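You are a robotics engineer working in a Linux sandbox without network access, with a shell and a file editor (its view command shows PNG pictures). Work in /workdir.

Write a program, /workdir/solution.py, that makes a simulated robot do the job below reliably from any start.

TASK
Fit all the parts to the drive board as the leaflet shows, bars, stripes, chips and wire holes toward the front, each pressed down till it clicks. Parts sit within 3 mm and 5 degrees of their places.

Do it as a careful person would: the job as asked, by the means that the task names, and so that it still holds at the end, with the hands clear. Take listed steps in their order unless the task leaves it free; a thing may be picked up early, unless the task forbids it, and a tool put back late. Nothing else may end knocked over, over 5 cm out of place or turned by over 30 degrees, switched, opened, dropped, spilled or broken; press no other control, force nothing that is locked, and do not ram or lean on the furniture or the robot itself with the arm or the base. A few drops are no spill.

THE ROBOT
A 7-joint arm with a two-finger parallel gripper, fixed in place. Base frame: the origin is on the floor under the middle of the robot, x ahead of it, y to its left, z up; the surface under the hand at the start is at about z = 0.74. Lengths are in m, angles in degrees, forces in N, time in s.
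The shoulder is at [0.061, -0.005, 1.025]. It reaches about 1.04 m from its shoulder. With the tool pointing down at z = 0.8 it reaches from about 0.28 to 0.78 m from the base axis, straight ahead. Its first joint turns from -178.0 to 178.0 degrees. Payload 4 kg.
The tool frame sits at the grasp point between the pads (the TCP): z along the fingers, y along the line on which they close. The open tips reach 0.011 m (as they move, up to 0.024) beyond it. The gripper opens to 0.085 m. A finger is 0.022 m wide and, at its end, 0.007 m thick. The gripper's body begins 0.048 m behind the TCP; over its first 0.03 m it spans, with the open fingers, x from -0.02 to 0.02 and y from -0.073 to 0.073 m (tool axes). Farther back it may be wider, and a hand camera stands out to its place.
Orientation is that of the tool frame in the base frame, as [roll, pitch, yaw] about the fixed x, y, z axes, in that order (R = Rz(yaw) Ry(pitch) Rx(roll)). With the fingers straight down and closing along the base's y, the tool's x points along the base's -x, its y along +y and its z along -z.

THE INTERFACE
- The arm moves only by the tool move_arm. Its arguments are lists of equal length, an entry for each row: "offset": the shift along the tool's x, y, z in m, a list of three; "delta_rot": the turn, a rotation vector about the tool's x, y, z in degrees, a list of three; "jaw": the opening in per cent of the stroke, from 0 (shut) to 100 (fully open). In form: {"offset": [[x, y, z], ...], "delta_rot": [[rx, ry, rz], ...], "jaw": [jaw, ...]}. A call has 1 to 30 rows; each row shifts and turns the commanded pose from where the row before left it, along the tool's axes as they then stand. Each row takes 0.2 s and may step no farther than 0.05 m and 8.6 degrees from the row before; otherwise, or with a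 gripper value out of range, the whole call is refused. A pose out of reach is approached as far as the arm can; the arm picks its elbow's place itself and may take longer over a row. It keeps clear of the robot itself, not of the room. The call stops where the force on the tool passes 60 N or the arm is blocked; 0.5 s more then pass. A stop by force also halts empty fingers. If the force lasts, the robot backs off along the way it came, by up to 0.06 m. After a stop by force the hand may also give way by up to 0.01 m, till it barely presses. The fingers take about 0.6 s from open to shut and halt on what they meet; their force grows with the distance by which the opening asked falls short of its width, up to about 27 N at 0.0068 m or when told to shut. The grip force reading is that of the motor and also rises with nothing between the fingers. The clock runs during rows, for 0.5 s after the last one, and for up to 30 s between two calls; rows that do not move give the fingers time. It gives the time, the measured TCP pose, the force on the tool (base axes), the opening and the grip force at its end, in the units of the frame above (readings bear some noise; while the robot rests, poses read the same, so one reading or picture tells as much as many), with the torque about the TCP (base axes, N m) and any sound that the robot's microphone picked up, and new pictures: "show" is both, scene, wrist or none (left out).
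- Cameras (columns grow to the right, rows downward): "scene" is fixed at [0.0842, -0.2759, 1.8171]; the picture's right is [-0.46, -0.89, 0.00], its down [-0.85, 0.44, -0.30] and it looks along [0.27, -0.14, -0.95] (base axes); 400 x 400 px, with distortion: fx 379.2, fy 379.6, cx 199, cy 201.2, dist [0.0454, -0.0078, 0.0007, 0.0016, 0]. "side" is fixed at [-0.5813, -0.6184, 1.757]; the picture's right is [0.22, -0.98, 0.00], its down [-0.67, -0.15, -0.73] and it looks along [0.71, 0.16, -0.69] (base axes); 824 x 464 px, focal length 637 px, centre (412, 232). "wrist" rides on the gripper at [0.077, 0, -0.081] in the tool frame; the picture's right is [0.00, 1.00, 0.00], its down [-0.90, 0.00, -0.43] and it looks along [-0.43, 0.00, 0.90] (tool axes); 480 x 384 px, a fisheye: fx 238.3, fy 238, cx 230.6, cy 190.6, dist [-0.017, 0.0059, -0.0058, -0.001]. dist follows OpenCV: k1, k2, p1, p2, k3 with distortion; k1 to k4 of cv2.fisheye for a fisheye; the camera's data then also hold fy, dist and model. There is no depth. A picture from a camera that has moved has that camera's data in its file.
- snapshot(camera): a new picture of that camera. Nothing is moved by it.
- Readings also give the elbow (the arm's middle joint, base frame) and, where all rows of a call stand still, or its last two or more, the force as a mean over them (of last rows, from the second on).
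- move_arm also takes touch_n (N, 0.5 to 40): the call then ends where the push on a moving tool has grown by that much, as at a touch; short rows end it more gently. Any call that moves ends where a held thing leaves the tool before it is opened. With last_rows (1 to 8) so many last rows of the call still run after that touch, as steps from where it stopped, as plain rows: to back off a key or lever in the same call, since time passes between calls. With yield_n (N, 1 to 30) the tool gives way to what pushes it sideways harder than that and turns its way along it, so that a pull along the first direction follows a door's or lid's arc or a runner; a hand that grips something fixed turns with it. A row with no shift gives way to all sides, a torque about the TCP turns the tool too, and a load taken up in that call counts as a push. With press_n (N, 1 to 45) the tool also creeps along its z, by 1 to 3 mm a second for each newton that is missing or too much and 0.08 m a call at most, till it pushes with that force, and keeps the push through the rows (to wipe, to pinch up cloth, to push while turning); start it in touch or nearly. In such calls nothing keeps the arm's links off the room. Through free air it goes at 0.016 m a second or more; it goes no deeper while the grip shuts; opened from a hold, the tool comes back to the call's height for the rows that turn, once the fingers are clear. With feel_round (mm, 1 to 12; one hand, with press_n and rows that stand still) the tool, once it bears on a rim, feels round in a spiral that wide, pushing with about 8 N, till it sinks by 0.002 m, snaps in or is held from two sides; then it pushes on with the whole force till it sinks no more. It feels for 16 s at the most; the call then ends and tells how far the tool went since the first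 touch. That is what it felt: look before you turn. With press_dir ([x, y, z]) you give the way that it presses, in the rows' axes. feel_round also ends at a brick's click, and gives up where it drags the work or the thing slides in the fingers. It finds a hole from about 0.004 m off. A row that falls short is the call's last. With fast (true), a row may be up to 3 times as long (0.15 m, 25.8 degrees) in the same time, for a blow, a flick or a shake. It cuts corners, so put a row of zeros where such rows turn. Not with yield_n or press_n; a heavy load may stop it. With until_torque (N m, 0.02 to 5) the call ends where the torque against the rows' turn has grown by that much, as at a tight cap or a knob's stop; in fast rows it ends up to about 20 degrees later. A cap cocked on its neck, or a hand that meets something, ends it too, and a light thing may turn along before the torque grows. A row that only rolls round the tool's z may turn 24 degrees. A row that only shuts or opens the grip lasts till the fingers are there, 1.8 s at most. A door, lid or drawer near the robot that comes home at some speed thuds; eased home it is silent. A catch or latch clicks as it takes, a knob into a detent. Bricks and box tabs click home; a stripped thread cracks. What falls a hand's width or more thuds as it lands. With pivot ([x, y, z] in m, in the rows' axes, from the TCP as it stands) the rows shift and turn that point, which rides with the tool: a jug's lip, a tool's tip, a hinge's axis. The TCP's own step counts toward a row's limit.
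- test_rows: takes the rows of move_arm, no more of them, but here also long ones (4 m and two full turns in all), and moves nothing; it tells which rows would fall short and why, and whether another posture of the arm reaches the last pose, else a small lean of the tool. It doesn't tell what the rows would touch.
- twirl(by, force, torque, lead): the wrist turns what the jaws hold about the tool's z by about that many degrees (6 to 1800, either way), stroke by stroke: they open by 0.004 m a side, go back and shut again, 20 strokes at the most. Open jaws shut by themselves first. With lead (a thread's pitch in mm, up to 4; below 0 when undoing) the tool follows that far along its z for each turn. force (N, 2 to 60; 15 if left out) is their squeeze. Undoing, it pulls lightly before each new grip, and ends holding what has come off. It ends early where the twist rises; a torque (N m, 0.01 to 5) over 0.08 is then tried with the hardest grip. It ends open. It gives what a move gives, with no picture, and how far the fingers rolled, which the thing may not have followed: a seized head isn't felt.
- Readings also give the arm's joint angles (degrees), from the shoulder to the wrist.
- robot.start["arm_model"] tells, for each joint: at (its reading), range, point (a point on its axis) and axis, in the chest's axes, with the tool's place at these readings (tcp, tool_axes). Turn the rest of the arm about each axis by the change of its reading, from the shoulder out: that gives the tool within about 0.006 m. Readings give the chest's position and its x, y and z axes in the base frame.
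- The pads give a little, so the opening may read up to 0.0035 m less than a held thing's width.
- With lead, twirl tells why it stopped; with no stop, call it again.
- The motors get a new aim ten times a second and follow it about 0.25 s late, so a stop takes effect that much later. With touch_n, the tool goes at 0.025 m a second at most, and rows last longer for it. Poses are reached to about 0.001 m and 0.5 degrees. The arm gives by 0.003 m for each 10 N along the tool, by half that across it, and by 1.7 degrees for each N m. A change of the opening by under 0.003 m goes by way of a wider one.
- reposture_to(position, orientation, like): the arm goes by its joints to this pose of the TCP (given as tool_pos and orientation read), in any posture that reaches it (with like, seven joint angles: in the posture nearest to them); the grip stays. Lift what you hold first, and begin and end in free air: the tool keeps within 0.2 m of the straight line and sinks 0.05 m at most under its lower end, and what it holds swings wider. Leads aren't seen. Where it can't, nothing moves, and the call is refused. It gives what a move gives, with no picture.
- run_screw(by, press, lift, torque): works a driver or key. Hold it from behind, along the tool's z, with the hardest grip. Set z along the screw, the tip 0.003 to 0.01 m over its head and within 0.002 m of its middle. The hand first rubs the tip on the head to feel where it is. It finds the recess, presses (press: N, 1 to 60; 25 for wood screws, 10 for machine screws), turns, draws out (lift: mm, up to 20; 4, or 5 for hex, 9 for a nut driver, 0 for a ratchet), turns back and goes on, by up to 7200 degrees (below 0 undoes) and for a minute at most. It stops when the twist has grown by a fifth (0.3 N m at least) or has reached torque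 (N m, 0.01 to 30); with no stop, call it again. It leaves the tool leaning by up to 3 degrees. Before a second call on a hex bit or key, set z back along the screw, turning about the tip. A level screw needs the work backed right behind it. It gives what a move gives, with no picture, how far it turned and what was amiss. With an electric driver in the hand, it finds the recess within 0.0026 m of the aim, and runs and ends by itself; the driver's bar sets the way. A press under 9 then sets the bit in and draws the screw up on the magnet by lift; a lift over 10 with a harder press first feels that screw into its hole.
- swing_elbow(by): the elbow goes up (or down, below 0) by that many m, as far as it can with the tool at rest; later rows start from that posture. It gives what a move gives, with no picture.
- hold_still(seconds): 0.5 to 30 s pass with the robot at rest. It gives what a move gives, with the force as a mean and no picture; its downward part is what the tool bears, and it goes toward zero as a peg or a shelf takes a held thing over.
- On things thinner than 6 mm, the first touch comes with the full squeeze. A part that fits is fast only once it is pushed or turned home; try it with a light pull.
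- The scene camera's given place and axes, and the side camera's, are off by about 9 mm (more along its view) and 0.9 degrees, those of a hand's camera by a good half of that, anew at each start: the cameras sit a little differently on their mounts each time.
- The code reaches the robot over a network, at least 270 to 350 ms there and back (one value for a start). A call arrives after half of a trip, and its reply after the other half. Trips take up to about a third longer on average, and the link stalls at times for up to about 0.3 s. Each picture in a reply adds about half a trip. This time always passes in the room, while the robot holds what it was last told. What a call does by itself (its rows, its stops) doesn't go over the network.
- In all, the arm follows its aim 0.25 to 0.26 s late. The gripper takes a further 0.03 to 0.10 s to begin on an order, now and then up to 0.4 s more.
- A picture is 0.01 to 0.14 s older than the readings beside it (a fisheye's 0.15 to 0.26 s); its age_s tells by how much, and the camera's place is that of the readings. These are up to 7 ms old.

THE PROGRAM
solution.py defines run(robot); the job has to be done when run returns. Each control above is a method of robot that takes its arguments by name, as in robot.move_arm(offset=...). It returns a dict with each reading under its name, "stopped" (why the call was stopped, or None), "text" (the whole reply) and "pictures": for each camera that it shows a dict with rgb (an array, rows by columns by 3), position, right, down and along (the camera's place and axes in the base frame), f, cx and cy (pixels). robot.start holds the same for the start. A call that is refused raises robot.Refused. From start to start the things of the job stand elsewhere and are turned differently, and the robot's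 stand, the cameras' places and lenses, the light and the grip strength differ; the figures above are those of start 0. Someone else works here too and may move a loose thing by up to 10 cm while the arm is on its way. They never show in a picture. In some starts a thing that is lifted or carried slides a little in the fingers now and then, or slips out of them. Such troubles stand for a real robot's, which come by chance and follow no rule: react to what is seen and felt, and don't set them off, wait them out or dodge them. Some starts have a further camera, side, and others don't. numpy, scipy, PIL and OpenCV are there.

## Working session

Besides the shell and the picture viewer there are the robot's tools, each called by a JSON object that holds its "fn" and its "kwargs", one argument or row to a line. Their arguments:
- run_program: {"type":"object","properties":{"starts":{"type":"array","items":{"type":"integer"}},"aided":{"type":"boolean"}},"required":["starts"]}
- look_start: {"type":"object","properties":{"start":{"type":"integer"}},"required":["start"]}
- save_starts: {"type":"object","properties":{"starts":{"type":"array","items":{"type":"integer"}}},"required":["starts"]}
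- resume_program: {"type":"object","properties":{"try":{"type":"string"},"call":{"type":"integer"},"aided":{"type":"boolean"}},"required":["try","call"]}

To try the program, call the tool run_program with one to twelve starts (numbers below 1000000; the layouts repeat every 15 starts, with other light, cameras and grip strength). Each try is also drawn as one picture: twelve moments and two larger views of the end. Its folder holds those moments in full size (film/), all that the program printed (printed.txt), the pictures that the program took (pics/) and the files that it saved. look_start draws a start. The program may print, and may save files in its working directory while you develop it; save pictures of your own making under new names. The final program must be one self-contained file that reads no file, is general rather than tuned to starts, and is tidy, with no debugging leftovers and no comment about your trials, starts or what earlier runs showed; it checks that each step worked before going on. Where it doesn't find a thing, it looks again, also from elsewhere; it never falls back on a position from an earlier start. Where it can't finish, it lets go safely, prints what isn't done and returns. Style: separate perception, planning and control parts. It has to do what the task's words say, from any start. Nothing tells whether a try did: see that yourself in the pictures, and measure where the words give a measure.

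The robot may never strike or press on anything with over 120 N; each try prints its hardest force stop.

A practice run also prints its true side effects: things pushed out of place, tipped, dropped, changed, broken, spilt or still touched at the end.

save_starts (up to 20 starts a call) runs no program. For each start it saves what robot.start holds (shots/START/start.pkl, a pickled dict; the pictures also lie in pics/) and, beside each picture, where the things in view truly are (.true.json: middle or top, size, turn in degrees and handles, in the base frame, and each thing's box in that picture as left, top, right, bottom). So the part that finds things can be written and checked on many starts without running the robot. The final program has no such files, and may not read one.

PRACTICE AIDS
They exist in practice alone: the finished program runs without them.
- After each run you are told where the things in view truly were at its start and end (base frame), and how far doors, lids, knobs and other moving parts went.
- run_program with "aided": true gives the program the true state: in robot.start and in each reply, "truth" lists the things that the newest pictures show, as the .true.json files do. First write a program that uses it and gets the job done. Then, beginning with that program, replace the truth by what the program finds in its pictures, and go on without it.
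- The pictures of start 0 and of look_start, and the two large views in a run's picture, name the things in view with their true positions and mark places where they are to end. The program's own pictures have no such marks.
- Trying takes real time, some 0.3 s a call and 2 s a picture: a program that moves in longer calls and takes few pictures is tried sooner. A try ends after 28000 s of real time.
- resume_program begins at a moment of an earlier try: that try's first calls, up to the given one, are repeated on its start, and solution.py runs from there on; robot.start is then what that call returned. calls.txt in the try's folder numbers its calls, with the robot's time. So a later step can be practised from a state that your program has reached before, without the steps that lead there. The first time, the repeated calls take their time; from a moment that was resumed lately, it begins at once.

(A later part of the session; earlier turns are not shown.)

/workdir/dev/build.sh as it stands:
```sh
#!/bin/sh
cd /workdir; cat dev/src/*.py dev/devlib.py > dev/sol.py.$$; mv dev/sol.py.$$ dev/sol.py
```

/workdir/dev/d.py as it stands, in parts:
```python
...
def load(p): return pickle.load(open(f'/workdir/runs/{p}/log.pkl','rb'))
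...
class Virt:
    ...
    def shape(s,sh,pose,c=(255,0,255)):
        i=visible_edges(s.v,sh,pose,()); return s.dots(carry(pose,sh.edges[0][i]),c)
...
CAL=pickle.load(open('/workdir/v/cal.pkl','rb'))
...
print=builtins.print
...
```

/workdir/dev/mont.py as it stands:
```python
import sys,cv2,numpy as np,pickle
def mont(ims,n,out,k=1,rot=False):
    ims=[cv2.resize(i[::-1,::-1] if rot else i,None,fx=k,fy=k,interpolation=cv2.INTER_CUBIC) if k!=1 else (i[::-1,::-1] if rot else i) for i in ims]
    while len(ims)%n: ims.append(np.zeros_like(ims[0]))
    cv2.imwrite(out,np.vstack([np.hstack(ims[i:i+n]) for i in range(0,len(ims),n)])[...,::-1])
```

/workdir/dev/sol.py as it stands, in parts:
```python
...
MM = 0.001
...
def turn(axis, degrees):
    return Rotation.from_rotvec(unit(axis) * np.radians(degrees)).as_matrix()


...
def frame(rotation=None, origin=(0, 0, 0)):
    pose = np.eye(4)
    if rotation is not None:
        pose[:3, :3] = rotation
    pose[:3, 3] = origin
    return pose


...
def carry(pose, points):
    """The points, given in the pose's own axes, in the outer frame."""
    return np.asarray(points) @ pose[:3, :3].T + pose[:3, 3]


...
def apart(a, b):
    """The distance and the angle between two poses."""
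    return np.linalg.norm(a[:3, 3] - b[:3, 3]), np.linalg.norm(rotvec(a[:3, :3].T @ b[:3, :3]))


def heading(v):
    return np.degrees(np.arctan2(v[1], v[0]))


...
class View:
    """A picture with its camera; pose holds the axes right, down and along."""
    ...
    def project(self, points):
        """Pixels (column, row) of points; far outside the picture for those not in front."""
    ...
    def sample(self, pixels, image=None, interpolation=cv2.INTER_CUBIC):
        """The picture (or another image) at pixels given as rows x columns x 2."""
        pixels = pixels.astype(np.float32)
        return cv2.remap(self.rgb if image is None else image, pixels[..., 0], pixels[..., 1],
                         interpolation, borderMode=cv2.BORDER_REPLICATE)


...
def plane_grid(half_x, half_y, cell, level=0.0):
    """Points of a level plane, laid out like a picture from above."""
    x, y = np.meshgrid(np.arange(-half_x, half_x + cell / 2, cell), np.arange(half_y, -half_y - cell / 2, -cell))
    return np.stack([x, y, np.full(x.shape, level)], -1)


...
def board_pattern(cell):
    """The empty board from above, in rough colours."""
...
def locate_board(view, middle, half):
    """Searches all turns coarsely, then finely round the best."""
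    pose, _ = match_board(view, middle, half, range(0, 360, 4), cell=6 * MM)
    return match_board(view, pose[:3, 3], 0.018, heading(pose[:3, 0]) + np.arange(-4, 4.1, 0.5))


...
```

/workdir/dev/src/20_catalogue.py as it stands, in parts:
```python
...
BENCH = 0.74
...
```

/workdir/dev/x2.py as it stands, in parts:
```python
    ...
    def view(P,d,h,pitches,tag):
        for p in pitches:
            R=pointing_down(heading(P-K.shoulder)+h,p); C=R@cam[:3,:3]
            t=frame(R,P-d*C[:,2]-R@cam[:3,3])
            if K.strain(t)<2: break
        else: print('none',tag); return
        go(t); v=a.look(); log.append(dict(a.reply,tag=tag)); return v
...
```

```bash
cd /workdir && cat > dev/b1.py <<'EOF'
from d import *
starts=sorted(int(os.path.basename(p)) for p in glob.glob('/workdir/shots/*'))
def peaks(view,cell=6*MM):
    pattern=board_pattern(cell); half=0.6; middle=(0.45,0)
    grid=plane_grid(half+0.156,half+0.096,cell,0.03); out=[]
    for yaw in range(0,360,4):
        plane=frame(turn(Z,yaw),(*middle,BENCH))
        L=cv2.matchTemplate(view.sample(view.project(carry(plane,grid))),pattern,cv2.TM_CCOEFF_NORMED)
        rr,cc=np.nonzero((L==ndimage.maximum_filter(L,9))&(L>0.2))
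        for r,c in zip(rr,cc): out.append((L[r,c],carry(plane,grid[r+pattern.shape[0]//2,c+pattern.shape[1]//2]*(1,1,0))[:2],yaw))
    return sorted(out,key=lambda e:-e[0])
for s in starts:
    st=pickle.load(open(f'/workdir/shots/{s}/start.pkl','rb')); B=CAL[s%15][0]; P=peaks(View(st['pictures']['scene']))
    good=lambda p:np.linalg.norm(p[1]-B[:2,3])<0.09 and abs((p[2]-heading(B[:3,0])+180)%360-180)<15
    g=[p for p in P if good(p)]; b=[p for p in P if not good(p)]; br=[p for p in b if 0.35<np.hypot(*p[1])<0.85 and np.linalg.norm(p[1]-B[:2,3])>0.09]
    f=lambda p:'%.2f %s %d'%(p[0][0],p[0][1].round(2),p[0][2]) if p else None
    print(s,s%15,'side' in st['pictures'],'|',f(g),'|',f(b),'|',f(br))
EOF
cd dev && OMP_NUM_THREADS=1 python3 b1.py 2>&1 | tail -70 | cut -c1-150
```

```text
0 0 True | 0.78 [ 0.44 -0.43] 224 | 0.51 [ 0.37 -0.37] 44 | 0.47 [ 0.2 -0.6] 40
1 1 True | 0.74 [ 0.47 -0.41] 224 | 0.47 [ 1.05 -0.16] 12 | 0.46 [0.14 0.53] 276
2 2 True | 0.76 [ 0.47 -0.41] 224 | 0.50 [-0.02 -0.16] 104 | 0.46 [ 0.67 -0.19] 224
3 3 True | 0.69 [ 0.53 -0.32] 224 | 0.47 [-0.2   0.13] 120 | 0.44 [-0.29  0.31] 116
4 4 True | 0.69 [ 0.43 -0.45] 224 | 0.52 [ 0.1  -0.15] 168 | 0.47 [ 0.67 -0.28] 220
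5 5 True | 0.78 [ 0.46 -0.41] 224 | 0.47 [ 0.04 -0.11] 312 | 0.47 [ 0.39 -0.34] 44
6 6 True | 0.77 [ 0.52 -0.35] 224 | 0.48 [ 0.32 -0.55] 228 | 0.48 [ 0.32 -0.55] 228
7 7 True | 0.69 [0.53 0.16] 268 | 0.52 [0.03 0.27] 0 | 0.44 [ 0.52 -0.37] 268
8 8 True | 0.76 [ 0.47 -0.4 ] 224 | 0.50 [0.08 0.3 ] 272 | 0.46 [0.06 0.59] 272
9 9 True | 0.72 [0.6  0.04] 272 | 0.49 [ 0.15 -0.07] 92 | 0.49 [0.58 0.32] 272
10 10 True | 0.75 [ 0.48 -0.41] 224 | 0.49 [ 0.07 -0.18] 44 | 0.46 [ 0.25 -0.59] 44
11 11 True | 0.61 [ 0.43 -0.45] 224 | 0.52 [ 0.99 -0.32] 132 | 0.49 [0.08 0.51] 196
12 12 True | 0.56 [0.54 0.11] 272 | 0.48 [ 0.09 -0.08] 204 | 0.45 [0.51 0.4 ] 92
13 13 True | 0.65 [ 0.55 -0.06] 272 | 0.50 [0.07 0.16] 0 | 0.47 [ 0.53 -0.36] 88
14 14 True | 0.67 [0.6  0.14] 268 | 0.45 [ 0.65 -0.54] 72 | 0.45 [ 0.65 -0.54] 72
16 1 True | 0.75 [ 0.45 -0.39] 224 | 0.55 [1.03 0.05] 48 | 0.48 [ 0.39 -0.33] 44
17 2 True | 0.72 [ 0.46 -0.4 ] 224 | 0.49 [ 0.05 -0.18] 224 | 0.46 [ 0.22 -0.58] 48
18 3 True | 0.39 [ 0.54 -0.35] 224 | 0.56 [1.11 0.11] 52 | 0.46 [0.46 0.5 ] 56
19 4 True | 0.73 [ 0.43 -0.43] 228 | 0.49 [ 0.02 -0.1 ] 4 | 0.46 [0.8 0.2] 232
20 5 True | 0.75 [ 0.44 -0.41] 224 | 0.49 [ 0.69 -0.24] 224 | 0.49 [ 0.69 -0.24] 224
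21 6 True | 0.70 [ 0.54 -0.35] 224 | 0.51 [-0.08 -0.41] 192 | 0.51 [-0.08 -0.41] 192
22 7 True | 0.67 [0.57 0.14] 272 | 0.50 [ 0.19 -0.56] 80 | 0.50 [ 0.19 -0.56] 80
25 10 True | 0.67 [ 0.45 -0.4 ] 228 | 0.58 [1.01 0.06] 44 | 0.49 [ 0.39 -0.33] 44
27 12 True | 0.75 [0.56 0.08] 272 | 0.50 [ 0.11 -0.34] 88 | 0.50 [ 0.11 -0.34] 88
29 14 True | 0.67 [0.62 0.14] 268 | 0.48 [-0.02  0.16] 284 | 0.48 [0.59 0.43] 88
100 10 True | 0.71 [ 0.46 -0.4 ] 224 | 0.54 [ 0.06 -0.1 ] 328 | 0.48 [ 0.23 -0.59] 44
101 11 True | 0.67 [ 0.42 -0.42] 224 | 0.50 [ 0.06 -0.12] 156 | 0.48 [ 0.62 -0.21] 44
102 12 True | 0.37 [0.56 0.12] 268 | 0.47 [ 0.04 -0.35] 44 | 0.47 [ 0.04 -0.35] 44
103 13 True | 0.74 [ 0.54 -0.08] 268 | 0.50 [ 0.58 -0.37] 272 | 0.50 [ 0.58 -0.37] 272
104 14 True | 0.73 [0.59 0.16] 272 | 0.50 [ 0.1  -0.11] 4 | 0.47 [0.5  0.16] 92
105 0 True | 0.44 [ 0.43 -0.42] 224 | 0.50 [ 0.04 -0.13] 152 | 0.46 [ 0.18 -0.6 ] 40
106 1 True | 0.73 [ 0.48 -0.42] 224 | 0.48 [ 0.41 -0.36] 44 | 0.46 [ 0.21 -0.55] 36
107 2 True | 0.73 [ 0.45 -0.39] 224 | 0.51 [ 0.06 -0.12] 160 | 0.45 [ 0.7  -0.21] 244
108 3 True | 0.71 [ 0.51 -0.34] 224 | 0.54 [ 0.06 -0.09] 316 | 0.44 [-0.11  0.42] 20
109 4 True | 0.75 [ 0.43 -0.45] 228 | 0.50 [-0.04 -0.21] 136 | 0.48 [ 0.68 -0.29] 216
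110 5 True | 0.37 [ 0.48 -0.4 ] 224 | 0.50 [0.53 0.34] 228 | 0.50 [0.53 0.34] 228
111 6 True | 0.69 [ 0.53 -0.32] 224 | 0.49 [ 0.06 -0.68] 200 | 0.49 [ 0.06 -0.68] 200
112 7 True | 0.73 [0.57 0.13] 272 | 0.48 [0.47 0.13] 88 | 0.43 [0.63 0.42] 264
113 8 True | 0.72 [ 0.45 -0.42] 228 | 0.51 [1.03 0.01] 44 | 0.45 [ 0.7  -0.26] 220
114 9 True | 0.71 [0.6  0.04] 268 | 0.47 [ 0.62 -0.25] 96 | 0.47 [ 0.62 -0.25] 96
115 10 True | 0.21 [ 0.45 -0.37] 224 | 0.49 [ 0.29 -0.61] 204 | 0.49 [ 0.29 -0.61] 204
116 11 True | 0.77 [ 0.43 -0.44] 224 | 0.56 [ 1.01 -0.01] 44 | 0.48 [ 0.68 -0.25] 268
117 12 True | 0.74 [0.56 0.09] 268 | 0.50 [-0.2   0.28] 124 | 0.47 [-0.12  0.34] 304
118 13 True | 0.73 [ 0.57 -0.06] 268 | 0.51 [0.05 0.16] 240 | 0.45 [ 0.55 -0.36] 88
119 14 True | 0.48 [0.6  0.16] 268 | 0.47 [ 0.63 -0.55] 100 | 0.47 [ 0.63 -0.55] 100
120 0 True | 0.56 [ 0.42 -0.44] 224 | 0.50 [ 0.03 -0.13] 132 | 0.44 [ 0.18 -0.61] 40
121 1 True | 0.74 [ 0.45 -0.4 ] 224 | 0.54 [-0.1  -0.03] 176 | 0.47 [0.22 0.49] 260
122 2 True | 0.36 [ 0.44 -0.39] 224 | 0.55 [ 0.18 -0.01] 224 | 0.49 [ 0.18 -0.57] 40
123 3 True | 0.79 [ 0.52 -0.34] 224 | 0.50 [ 0.46 -0.27] 44 | 0.47 [ 0.75 -0.1 ] 348
124 4 True | 0.74 [ 0.44 -0.45] 224 | 0.52 [1.15 0.08] 244 | 0.44 [ 0.55 -0.19] 4
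125 5 True | 0.79 [ 0.46 -0.38] 224 | 0.51 [1.04 0.05] 44 | 0.47 [ 0.4  -0.32] 44
126 6 True | 0.77 [ 0.54 -0.33] 224 | 0.49 [ 1.12 -0.15] 196 | 0.46 [ 0.76 -0.09] 328
127 7 True | 0.59 [0.56 0.13] 272 | 0.50 [0.06 0.11] 8 | 0.46 [ 0.53 -0.16] 88
128 8 True | 0.79 [ 0.46 -0.39] 224 | 0.50 [0.56 0.44] 224 | 0.50 [0.56 0.44] 224
129 9 True | 0.72 [0.61 0.04] 268 | 0.47 [ 1.05 -0.37] 276 | 0.47 [ 0.6  -0.26] 276
130 10 True | 0.58 [ 0.46 -0.4 ] 224 | 0.58 [ 1.05 -0.23] 188 | 0.45 [ 0.69 -0.17] 308
131 11 True | 0.76 [ 0.41 -0.43] 224 | 0.48 [ 0.1  -0.13] 180 | 0.47 [ 0.66 -0.24] 264
132 12 True | 0.56 [0.55 0.06] 272 | 0.47 [0.59 0.38] 296 | 0.47 [0.59 0.38] 296
133 13 True | 0.61 [ 0.57 -0.07] 268 | 0.52 [0.13 0.07] 92 | 0.46 [ 0.55 -0.36] 88
134 14 True | 0.55 [0.61 0.13] 272 | 0.48 [0.23 0.05] 264 | 0.44 [0.58 0.41] 88
135 0 True | 0.72 [ 0.43 -0.43] 224 | 0.48 [-0.06 -0.29] 44 | 0.45 [ 0.63 -0.29] 132
136 1 True | 0.58 [ 0.43 -0.4 ] 224 | 0.50 [ 0.13 -0.06] 44 | 0.46 [ 0.64 -0.19] 224
137 2 True | 0.66 [ 0.47 -0.39] 224 | 0.48 [ 0.06 -0.13] 156 | 0.45 [ 0.28 -0.75] 128
138 3 True | 0.72 [ 0.53 -0.34] 224 | 0.57 [0.71 0.31] 64 | 0.57 [0.71 0.31] 64
139 4 True | 0.74 [ 0.43 -0.42] 224 | 0.52 [ 0.1  -0.03] 320 | 0.47 [ 0.68 -0.25] 220
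```

```bash
cd /workdir && python3 -c "
import cv2,numpy as np
S=[18,102,105,110,115,122]
ims=[cv2.resize(cv2.imread(f'shots/{s}/pics/000_scene.png'),(480,480)) for s in S]
cv2.imwrite('v/a.png',np.vstack([np.hstack(ims[:3]),np.hstack(ims[3:])]))
ims=[cv2.resize(cv2.imread(f'shots/{s}/pics/000_side.png'),None,fx=.6,fy=.6) for s in S]
cv2.imwrite('v/b.png',np.vstack([np.hstack(ims[:3]),np.hstack(ims[3:])]))
"
```

```text
(no output)
```

View /workdir/v/a.png

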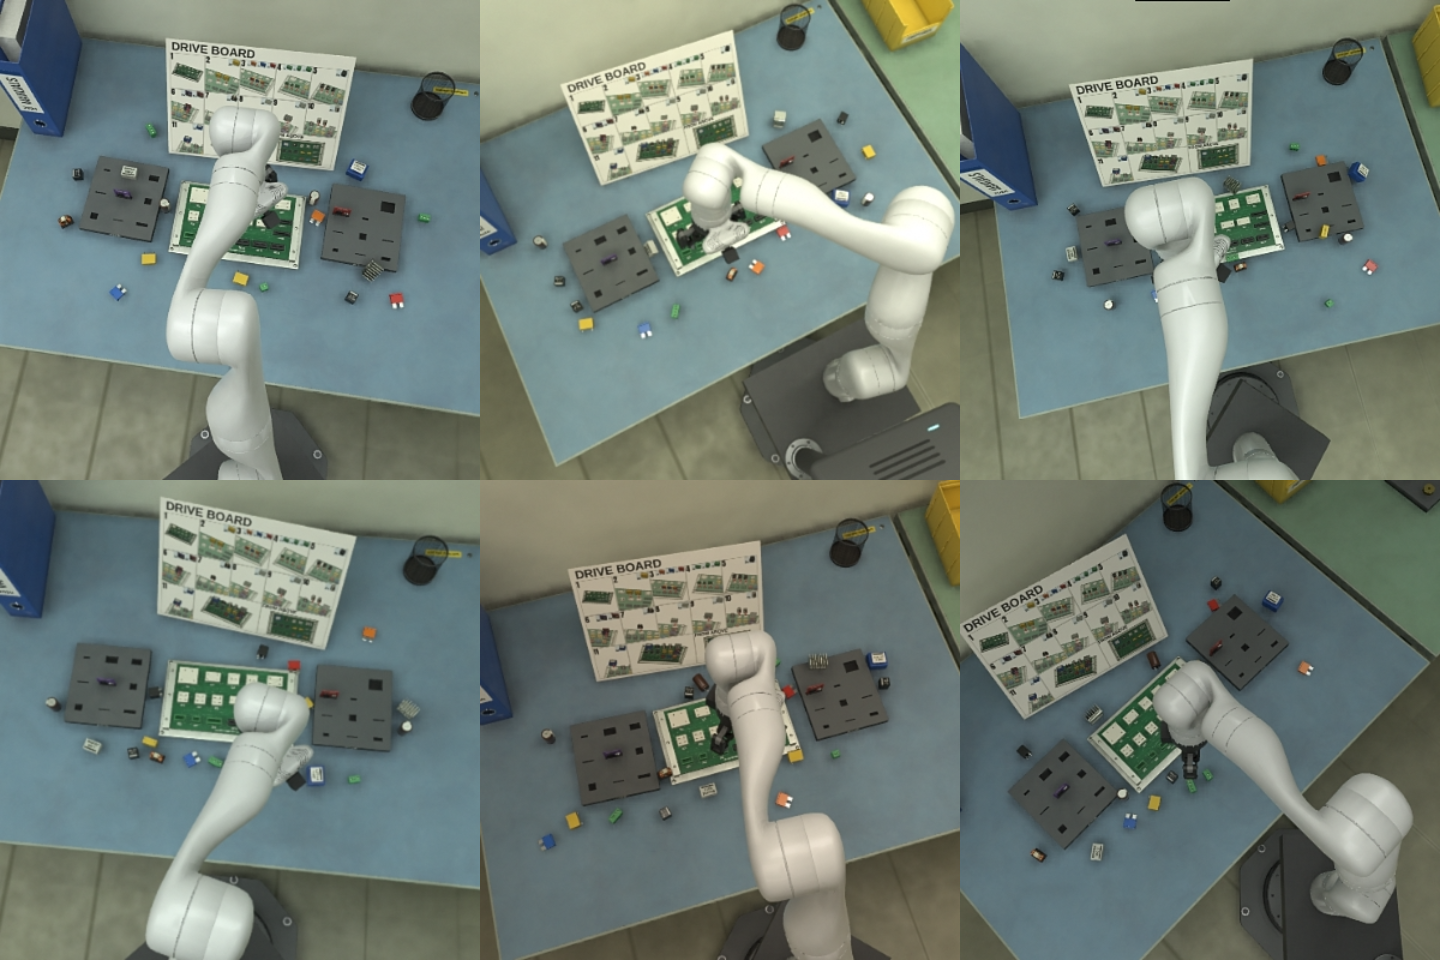

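View /workdir/v/b.png

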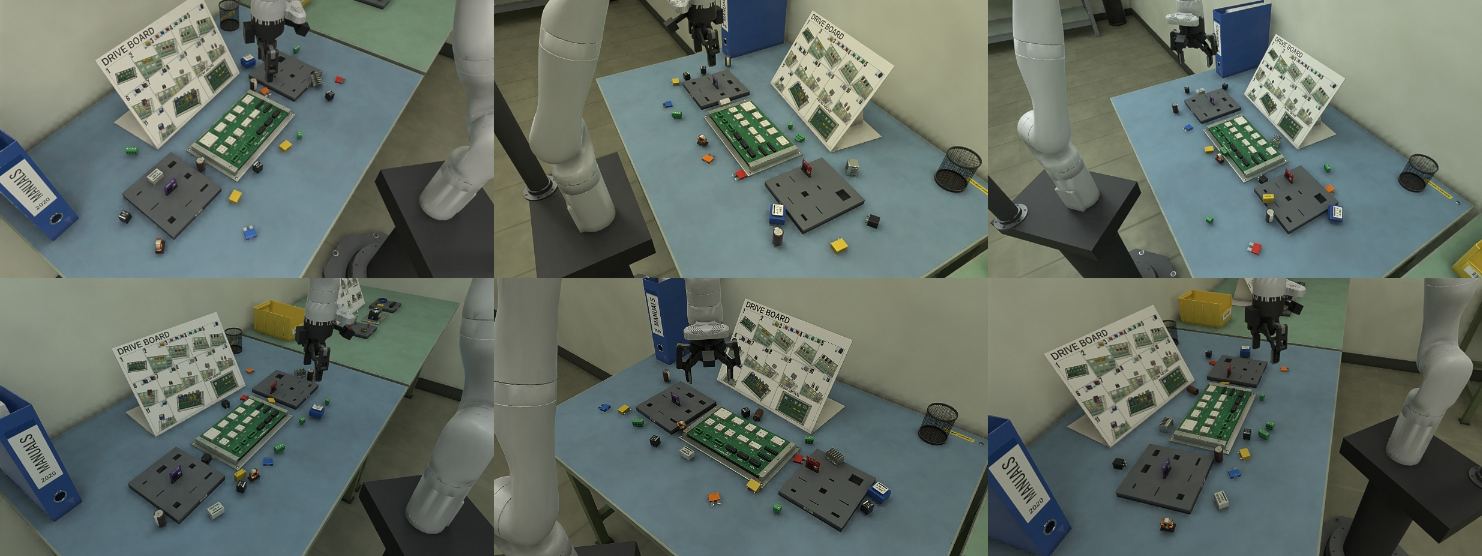

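```bash
cd /workdir && cat > dev/b2.py <<'EOF'
from d import *
starts=sorted(int(os.path.basename(p)) for p in glob.glob('/workdir/shots/*'))
for s in starts[int(sys.argv[1])::2]:
    st=pickle.load(open(f'/workdir/shots/{s}/start.pkl','rb')); B=CAL[s%15][0]; out=[]
    for c in ('scene','side','wrist'):
        t=time.process_time(); p,l=locate_board(View(st['pictures'][c]),(0.45,0),0.6); d,a=apart(p,B)
        out.append('%s %.2f %s'%(c,l,'%2d,%.0f'%(d/MM,a) if d<0.08 and a<10 else 'WRONG'))
    print(s,*out,np.round(st['tool_pos'],2),np.round(st['orientation']),'%.1fs'%(time.process_time()-t))
EOF
cd dev && (OMP_NUM_THREADS=1 python3 b2.py 0 > /tmp/o0 2>&1 & sleep 1; OMP_NUM_THREADS=1 python3 b2.py 1 > /tmp/o1 2>&1; wait); cat /tmp/o0 /tmp/o1 | sort -n | tail -70 | cut -c1-130
```

```text
0 scene 0.79 18,0 side 0.62 29,0 wrist 0.68  3,0 [ 0.44 -0.13  1.05] [-180.    0.  180.] 1.0s
1 scene 0.80 14,0 side 0.49 WRONG wrist 0.72  4,0 [ 0.3  -0.35  1.08] [180.   0. 180.] 0.9s
2 scene 0.79 12,0 side 0.55 14,1 wrist 0.69 11,0 [ 0.44 -0.13  1.06] [ 180.    0. -180.] 1.0s
3 scene 0.81 15,0 side 0.63  8,0 wrist 0.58  7,1 [ 0.21 -0.41  1.09] [-180.    0. -180.] 1.0s
4 scene 0.76 13,1 side 0.57 10,0 wrist 0.54  6,1 [ 0.06 -0.46  1.03] [ 180.    0. -180.] 0.9s
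5 scene 0.80  6,0 side 0.55 WRONG wrist 0.71  9,1 [ 0.47 -0.09  1.08] [-180.    0. -180.] 1.0s
6 scene 0.81 12,1 side 0.65 WRONG wrist 0.74  3,0 [ 0.34 -0.31  1.08] [180.   0. 180.] 0.9s
7 scene 0.79 38,1 side 0.64  0,1 wrist 0.66  2,1 [ 0.43 -0.15  1.06] [180.   0. 180.] 1.1s
8 scene 0.81 16,1 side 0.71  5,1 wrist 0.67  5,1 [ 0.45 -0.08  1.07] [180.   0. 180.] 1.0s
9 scene 0.80 13,0 side 0.57 11,1 wrist 0.62 10,0 [0.46 0.28 1.03] [ 180.    0. -180.] 1.0s
10 scene 0.80 18,1 side 0.51 WRONG wrist 0.46 WRONG [0.54 0.02 1.  ] [-180.    0. -180.] 0.9s
11 scene 0.70 11,1 side 0.56 WRONG wrist 0.77  7,1 [ 0.31 -0.34  1.08] [ 180.    0. -180.] 0.9s
12 scene 0.68 21,0 side 0.60 14,1 wrist 0.75  3,0 [0.44 0.13 1.06] [ 180.    0. -180.] 0.9s
13 scene 0.74  6,0 side 0.53  7,1 wrist 0.74  2,0 [ 0.46 -0.05  1.04] [180.   0. 180.] 0.9s
14 scene 0.77  5,0 side 0.48 WRONG wrist 0.48 WRONG [ 0.39 -0.25  1.02] [ 180.    0. -180.] 1.0s
16 scene 0.80 12,1 side 0.65 12,0 wrist 0.64  3,0 [ 0.43 -0.09  1.07] [ 180.    0. -180.] 0.9s
17 scene 0.77  5,0 side 0.54 WRONG wrist 0.73  7,0 [ 0.42 -0.19  1.08] [180.   0. 180.] 0.9s
18 scene 0.56 WRONG side 0.68  9,0 wrist 0.78  1,0 [ 0.47 -0.3   1.01] [180.   0. 180.] 0.9s
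19 scene 0.80  8,1 side 0.54  3,0 wrist 0.77  2,1 [ 0.41 -0.24  1.09] [ 180.    0. -180.] 0.9s
20 scene 0.82 14,0 side 0.72  4,0 wrist 0.55 14,1 [ 0.02 -0.38  1.1 ] [ 180.    0. -180.] 0.9s
21 scene 0.80 15,0 side 0.57 WRONG wrist 0.63 16,1 [0.46 0.01 1.05] [180.   0. 180.] 0.9s
22 scene 0.79  6,0 side 0.53 WRONG wrist 0.80  9,0 [0.45 0.1  1.1 ] [180.   0. 180.] 0.9s
25 scene 0.70 11,1 side 0.55 16,0 wrist 0.74  7,0 [ 0.49 -0.24  1.01] [-180.    0.  180.] 0.9s
27 scene 0.84 11,0 side 0.63 37,0 wrist 0.64  4,1 [ 0.41 -0.2   1.09] [-180.    0.  180.] 0.9s
29 scene 0.80  8,1 side 0.64 10,1 wrist 0.59  9,0 [ 0.45 -0.3   1.05] [180.   0. 180.] 0.9s
100 scene 0.84  3,0 side 0.47 WRONG wrist 0.72  6,1 [ 0.5  -0.21  0.99] [180.   0. 180.] 0.9s
101 scene 0.77 14,1 side 0.54  8,0 wrist 0.70  9,1 [ 0.18 -0.42  1.08] [-180.    0. -180.] 0.9s
102 scene 0.43 WRONG side 0.60 16,0 wrist 0.75  1,0 [0.45 0.16 1.02] [180.   0. 180.] 0.9s
103 scene 0.83 29,0 side 0.53  9,0 wrist 0.75  2,0 [ 0.5  -0.22  1.01] [-180.    0. -180.] 0.9s
104 scene 0.79 23,0 side 0.57  3,0 wrist 0.55  3,1 [0.38 0.25 1.09] [ 180.    0. -180.] 0.9s
105 scene 0.48 WRONG side 0.61  5,0 wrist 0.78  4,0 [ 0.43 -0.27  1.07] [ 180.    0. -180.] 0.9s
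106 scene 0.77 28,0 side 0.67 20,0 wrist 0.67 13,0 [ 0.25 -0.38  1.08] [ 180.    0. -180.] 0.9s
107 scene 0.80 12,1 side 0.63 16,1 wrist 0.47 WRONG [ 0.13 -0.44  1.03] [180.   0. 180.] 0.9s
108 scene 0.76 29,0 side 0.72  2,0 wrist 0.79  2,1 [ 0.5  -0.22  1.06] [-180.    0. -180.] 0.9s
109 scene 0.81 17,1 side 0.59 WRONG wrist 0.72  2,0 [ 0.43 -0.16  1.06] [180.   0. 180.] 0.9s
110 scene 0.49 WRONG side 0.58 30,0 wrist 0.61  4,1 [ 0.28 -0.34  1.  ] [-180.    0. -180.] 0.9s
111 scene 0.79 11,0 side 0.72  7,0 wrist 0.75  7,0 [ 0.34 -0.31  1.07] [-180.    0.  180.] 0.9s
112 scene 0.79 11,0 side 0.50 WRONG wrist 0.46 WRONG [0.31 0.34 1.07] [180.   0. 180.] 0.9s
113 scene 0.82 18,0 side 0.59 21,1 wrist 0.46 WRONG [ 0.54 -0.04  1.  ] [-180.    0.  180.] 1.0s
114 scene 0.78  5,1 side 0.59 12,1 wrist 0.55 10,0 [0.44 0.31 1.04] [ 180.    0. -180.] 0.9s
115 scene 0.47 WRONG side 0.55 WRONG wrist 0.72  1,0 [ 0.41 -0.33  1.02] [ 180.    0. -180.] 0.9s
116 scene 0.84 14,0 side 0.59 14,1 wrist 0.53  6,0 [ 0.54 -0.09  1.03] [180.   0. 180.] 0.9s
117 scene 0.80  7,0 side 0.55 WRONG wrist 0.63  1,1 [0.36 0.28 1.07] [ 180.    0. -180.] 0.9s
118 scene 0.79 15,1 side 0.54 12,1 wrist 0.75 12,0 [ 0.49 -0.23  1.01] [ 180.    0. -180.] 0.9s
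119 scene 0.61 14,0 side 0.53 WRONG wrist 0.54 10,0 [ 0.46 -0.28  0.99] [-180.    0. -180.] 0.9s
120 scene 0.69  4,0 side 0.57 WRONG wrist 0.67 10,0 [ 0.17 -0.43  1.06] [-180.    0.  180.] 0.9s
121 scene 0.81  4,0 side 0.58 WRONG wrist 0.52 WRONG [ 0.1  -0.45  1.03] [180.   0. 180.] 0.9s
122 scene 0.55 WRONG side 0.64  8,1 wrist 0.67  8,1 [ 0.37 -0.27  1.01] [-180.    0. -180.] 0.9s
123 scene 0.83 11,1 side 0.67  2,0 wrist 0.50  4,0 [ 0.16 -0.46  1.04] [ 180.    0. -180.] 0.9s
124 scene 0.77 17,0 side 0.56 WRONG wrist 0.73  6,0 [ 0.49 -0.24  1.02] [180.   0. 180.] 0.9s
125 scene 0.82 17,0 side 0.64 17,0 wrist 0.70  7,0 [ 0.44 -0.13  1.04] [-180.    0.  180.] 0.9s
126 scene 0.83  9,0 side 0.68  4,0 wrist 0.61  9,0 [0.45 0.1  1.08] [-180.    0. -180.] 0.9s
127 scene 0.73  9,0 side 0.62 13,1 wrist 0.47 11,4 [0.29 0.34 1.06] [180.   0. 180.] 0.9s
128 scene 0.87  7,1 side 0.57  9,1 wrist 0.60  3,1 [ 0.06 -0.37  1.09] [ 180.    0. -180.] 0.9s
129 scene 0.80  6,0 side 0.69  9,0 wrist 0.66  6,0 [ 0.45 -0.1   1.09] [ 180.    0. -180.] 0.9s
130 scene 0.55 WRONG side 0.60  8,0 wrist 0.59  9,0 [ 0.25 -0.4   1.01] [ 180.    0. -180.] 0.9s
131 scene 0.80 15,1 side 0.59 24,1 wrist 0.51 WRONG [ 0.05 -0.46  1.01] [ 180.    0. -180.] 0.9s
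132 scene 0.58 28,0 side 0.58 28,1 wrist 0.79  4,1 [0.46 0.04 1.04] [ 180.    0. -180.] 0.9s
133 scene 0.78 15,1 side 0.51 WRONG wrist 0.75  9,0 [ 0.43 -0.15  1.08] [ 180.    0. -180.] 0.9s
134 scene 0.65 15,0 side 0.50 WRONG wrist 0.73  6,1 [ 0.54 -0.06  1.01] [-180.    0. -180.] 0.9s
135 scene 0.78  8,0 side 0.60 13,0 wrist 0.67  5,1 [ 0.12 -0.44  1.06] [-180.    0. -180.] 0.9s
136 scene 0.71 28,0 side 0.60  6,0 wrist 0.71  7,0 [ 0.33 -0.32  1.06] [-180.    0. -180.] 0.9s
137 scene 0.76 21,0 side 0.76 12,0 wrist 0.68  3,0 [ 0.3  -0.32  1.03] [-180.    0. -180.] 0.9s
138 scene 0.79  8,1 side 0.56 WRONG wrist 0.66  2,0 [ 0.46 -0.01  1.08] [-180.    0.  180.] 0.9s
139 scene 0.82 21,1 side 0.64  9,0 wrist 0.58 13,1 [ 0.11 -0.45  1.06] [-180.    0. -180.] 0.9s
```

```bash
cd /workdir && cat dev/src/60_kinematics.py; sed -n 1,30p dev/src/45_furniture.py; cat dev/ed.py dev/build.sh dev/mk.sh
```

```text
# =============================================================================
# Planning: the arm's postures
# =============================================================================

DOWN = np.diag([-1.0, 1.0, -1.0]) @ turn(Z, 180)


def pointing_down(camera_heading, pitch=0.0):
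    """The tool with its camera toward a heading; a pitch swings the fingers that way too."""
    return turn(Z, camera_heading) @ turn(Y, -pitch) @ DOWN


class Kinematics:
    """The arm seen as a shoulder, an elbow and a wrist, which is good to a few degrees."""

    SWIVELS = np.radians(np.arange(-60, 61, 10))

    def __init__(self, start):
        model = start["arm_model"]
        points = np.array(model["point"])
        self.shoulder = np.add(start["chest position"], (*points[0, :2], points[1, 2]))
        self.upper, self.fore, self.hand = np.linalg.norm(np.diff([*points[1::2], model["tcp"]], axis=0), axis=1)
        self.low, self.high = np.array(model["range"]).T

    def chain(self, joints):
        """The elbows, the wrists and the tool poses for rows of joint angles."""
        q = np.atleast_2d(joints).T
        upper = turns(Z, q[0]) @ turns(Y, q[1])
        fore = upper @ turns(Z, -q[2]) @ turns(Y, q[3])
        hand = fore @ turns(Z, -q[4]) @ turns(Y, q[5]) @ turns(Z, 180 - q[6])
        elbows = self.shoulder + self.upper * upper[:, :, 2]
        wrists = elbows + self.fore * fore[:, :, 2]
        return elbows, wrists, [frame(axes, wrist + self.hand * axes[:, 2]) for axes, wrist in zip(hand, wrists)]

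    def postures(self, poses):
        """For each pose, sets of joint angles that reach it, and how awkward each is (infinity: unusable)."""
        line = (poses[:, :3, 3] - self.hand * poses[:, :3, 2] - self.shoulder)[:, None]
        distance = np.linalg.norm(line, axis=-1, keepdims=True)
        along = np.clip((self.upper ** 2 - self.fore ** 2 + distance ** 2) / (2 * distance), -self.upper, self.upper)
        side = unit(np.cross(Z, line))
        out = np.cos(self.SWIVELS)[:, None] * np.cross(unit(line), side) + np.sin(self.SWIVELS)[:, None] * side
        elbow = along * unit(line) + np.sqrt(self.upper ** 2 - along ** 2) * out
        sign = np.where(np.sum(elbow[..., :2] * line[..., :2], -1) < 0, -1, 1)
        q1 = np.degrees(np.arctan2(sign * elbow[..., 1], sign * elbow[..., 0]))
        q2 = sign * np.degrees(np.arccos(np.clip(elbow[..., 2] / self.upper, -1, 1)))
        upper = turns(Z, q1) @ turns(Y, q2)
        x, y, z = np.einsum("nsij,nsi->jns", upper, unit(line - elbow))
        q3, q4 = -np.degrees(np.arctan2(y, x)), np.degrees(np.arccos(np.clip(z, -1, 1)))
        wrist = (upper @ turns(Z, -q3) @ turns(Y, q4)).swapaxes(2, 3) @ poses[:, None, :3, :3] @ turn(Z, 180)
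        q5 = -np.degrees(np.arctan2(wrist[..., 1, 2], wrist[..., 0, 2]))
        q6 = np.degrees(np.arccos(np.clip(wrist[..., 2, 2], -1, 1)))
        q7 = -np.degrees(np.arctan2(wrist[..., 2, 1], -wrist[..., 2, 0]))
        joints = np.concatenate([np.stack([q1, q2, q3, q4, q5 + flip, q6 * (1 - flip / 90), q7 + flip], -1)
                                 for flip in (0, 180)], 1)
        joints = (joints + 180) % 360 - 180
        room = np.minimum(joints - self.low - (12, 5, 12, 14, 12, 3, 10), self.high - joints - (12, 5, 12, 8, 12, 3, 10))
        strain = np.sum(1.5 * np.exp(-room / 7), -1) + 1.5 * np.exp(-(joints[..., 5] / 18) ** 2)
        strain += np.tile(self.SWIVELS, 2) ** 2 + (joints[..., 2] / 120) ** 2 + (joints[..., 4] / 150) ** 2
        return joints, np.where((room.min(-1) > 0) & (np.hypot(line[..., 0], line[..., 1]) > 0.17), strain, np.inf)

    def strains(self, poses):
        return self.postures(np.asarray(poses))[1].min(1)

    def posture(self, pose, near):
        """The easiest posture for the pose, with some weight on staying near another."""
        joints, strain = (each[0] for each in self.postures(pose[None]))
        return joints[np.argmin(strain + np.abs(joints - near).sum(1) / 1500)]

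    @staticmethod
    def twisted(joints):
        """Whether the wrist or the shoulder is bent the wrong way round."""
        return abs(joints[4]) > 110 or abs(joints[2]) > 110

    def twist(self, start, end):
        """How far the tool turns about its own axis when the joints go straight from start to end."""
        poses = self.chain(np.linspace(start, end, 16))[2]
        return sum(rotvec(a[:3, :3].T @ b[:3, :3])[2] for a, b in zip(poses, poses[1:]))

    def arc(self, start, end, twist, inward=0.0):
        """Close poses on a way round the shoulder, bent inward, with the roll of the tool nearest to twist."""
        axis = np.cross(start[:3, 2], end[:3, 2])
        tilt = angle_between(start[:3, 2], end[:3, 2])
        roll = rotvec((turn(axis, tilt) @ start[:3, :3]).T @ end[:3, :3])[2]
        roll += 360 * round((twist - roll) / 360)
        ends = [pose[:3, 3] - self.shoulder for pose in (start, end)]
        polar = [(np.hypot(*place[:2]), heading(place), place[2]) for place in ends]
        count = 2 * int(max((apart(start, end)[0] + 2 * inward) / 0.034, np.hypot(roll, tilt) / 7.8)) + 2
        poses = []
        for share in np.linspace(0, 1, count + 1):
            radius, around, height = np.add(polar[0], share * np.subtract(polar[1], polar[0]))
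            poses.append(frame(turn(axis, share * tilt) @ start[:3, :3] @ turn(Z, share * roll),
                               self.shoulder + turn(Z, around) @ (radius - inward * np.sin(np.pi * share), 0, height)))
        return np.array(poses)

    def aloft(self, pose):
        """The pose moved to where the arm has room to swing."""
        wrist = pose[:3, 3] - self.hand * pose[:3, 2] - self.shoulder
        radius = np.hypot(*wrist[:2])
        place = pose[:3, 3] + wrist * (1, 1, 0) * (np.clip(radius, 0.33, 0.42) / radius - 1)
        return frame(pose[:3, :3], (*place[:2], BENCH + 0.27))

    def turning_poses(self, goal, start):
        """Poses aloft in which the arm may change its posture on the way to a goal."""
        poses = [goal]
        for pose, pitch in itertools.product((goal, start), (20, 50, 0)):
            poses.append(frame(pointing_down(heading(pose[:3, 3] - self.shoulder), pitch), pose[:3, 3]))
        return [self.aloft(pose) for pose in poses]


# =============================================================================
# Perception: the trays, the leaflet and other things on the bench
# =============================================================================

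MAP_HALF, MAP_CELL = (0.66, 0.42), 4 * MM


def material_map(views, board, material, level):
    """A map round the board: each view's chance that a level plane shows the material (NaN: not seen)."""
    grid = carry(board, plane_grid(*MAP_HALF, MAP_CELL, level))
    maps = []
    for view in views:
        tones = tone_bin(view.sample(view.project(grid)) * view.gain)
        own, other = (densities()[MATERIALS.index(name), tones] for name in (material, "anything"))
        seen = view.shows(grid.reshape(-1, 3)).reshape(own.shape) & (np.linalg.norm(grid - view.eye, axis=-1) < 0.55)
        maps.append(np.ma.array(own / (own + other), mask=~seen))
    return np.ma.stack(maps)


def match_rectangle(image, size, allowed, yaws):
    """The pose in the board's frame of the rectangle that is highest inside and lowest round it."""
    grid = plane_grid(*MAP_HALF, MAP_CELL)
    reach = MAP_CELL * round((np.hypot(*size) / 2 + 0.02) / MAP_CELL)
    best = (-np.inf, None)
    for yaw in yaws:
        beyond = (np.abs(plane_grid(reach, reach, MAP_CELL) @ turn(Z, yaw))[..., :2] - np.divide(size, 2)).max(-1)
        kernel = np.clip(-beyond / MAP_CELL, -1, 1) * (np.abs(beyond) < 0.02)
        response = cv2.filter2D(np.float32(image), -1, np.float32(kernel / np.abs(kernel).sum()))
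def sub(f,a,b):
    f='/workdir/dev/src/'+f; s=open(f).read(); assert s.count(a)>=1,(f,a); open(f,'w').write(s.replace(a,b))
def cut(f,a,b,new):
    "replace from the start of a up to (not including) b"
    f='/workdir/dev/src/'+f; s=open(f).read(); i=s.index(a); j=s.index(b,i+1) if b else len(s); open(f,'w').write(s[:i]+new+s[j:])
#!/bin/sh
cd /workdir; cat dev/src/*.py dev/devlib.py > dev/sol.py.$$; mv dev/sol.py.$$ dev/sol.py
#!/bin/sh
cd /workdir; sh dev/build.sh; cat dev/sol.py "$@" > solution.py
```

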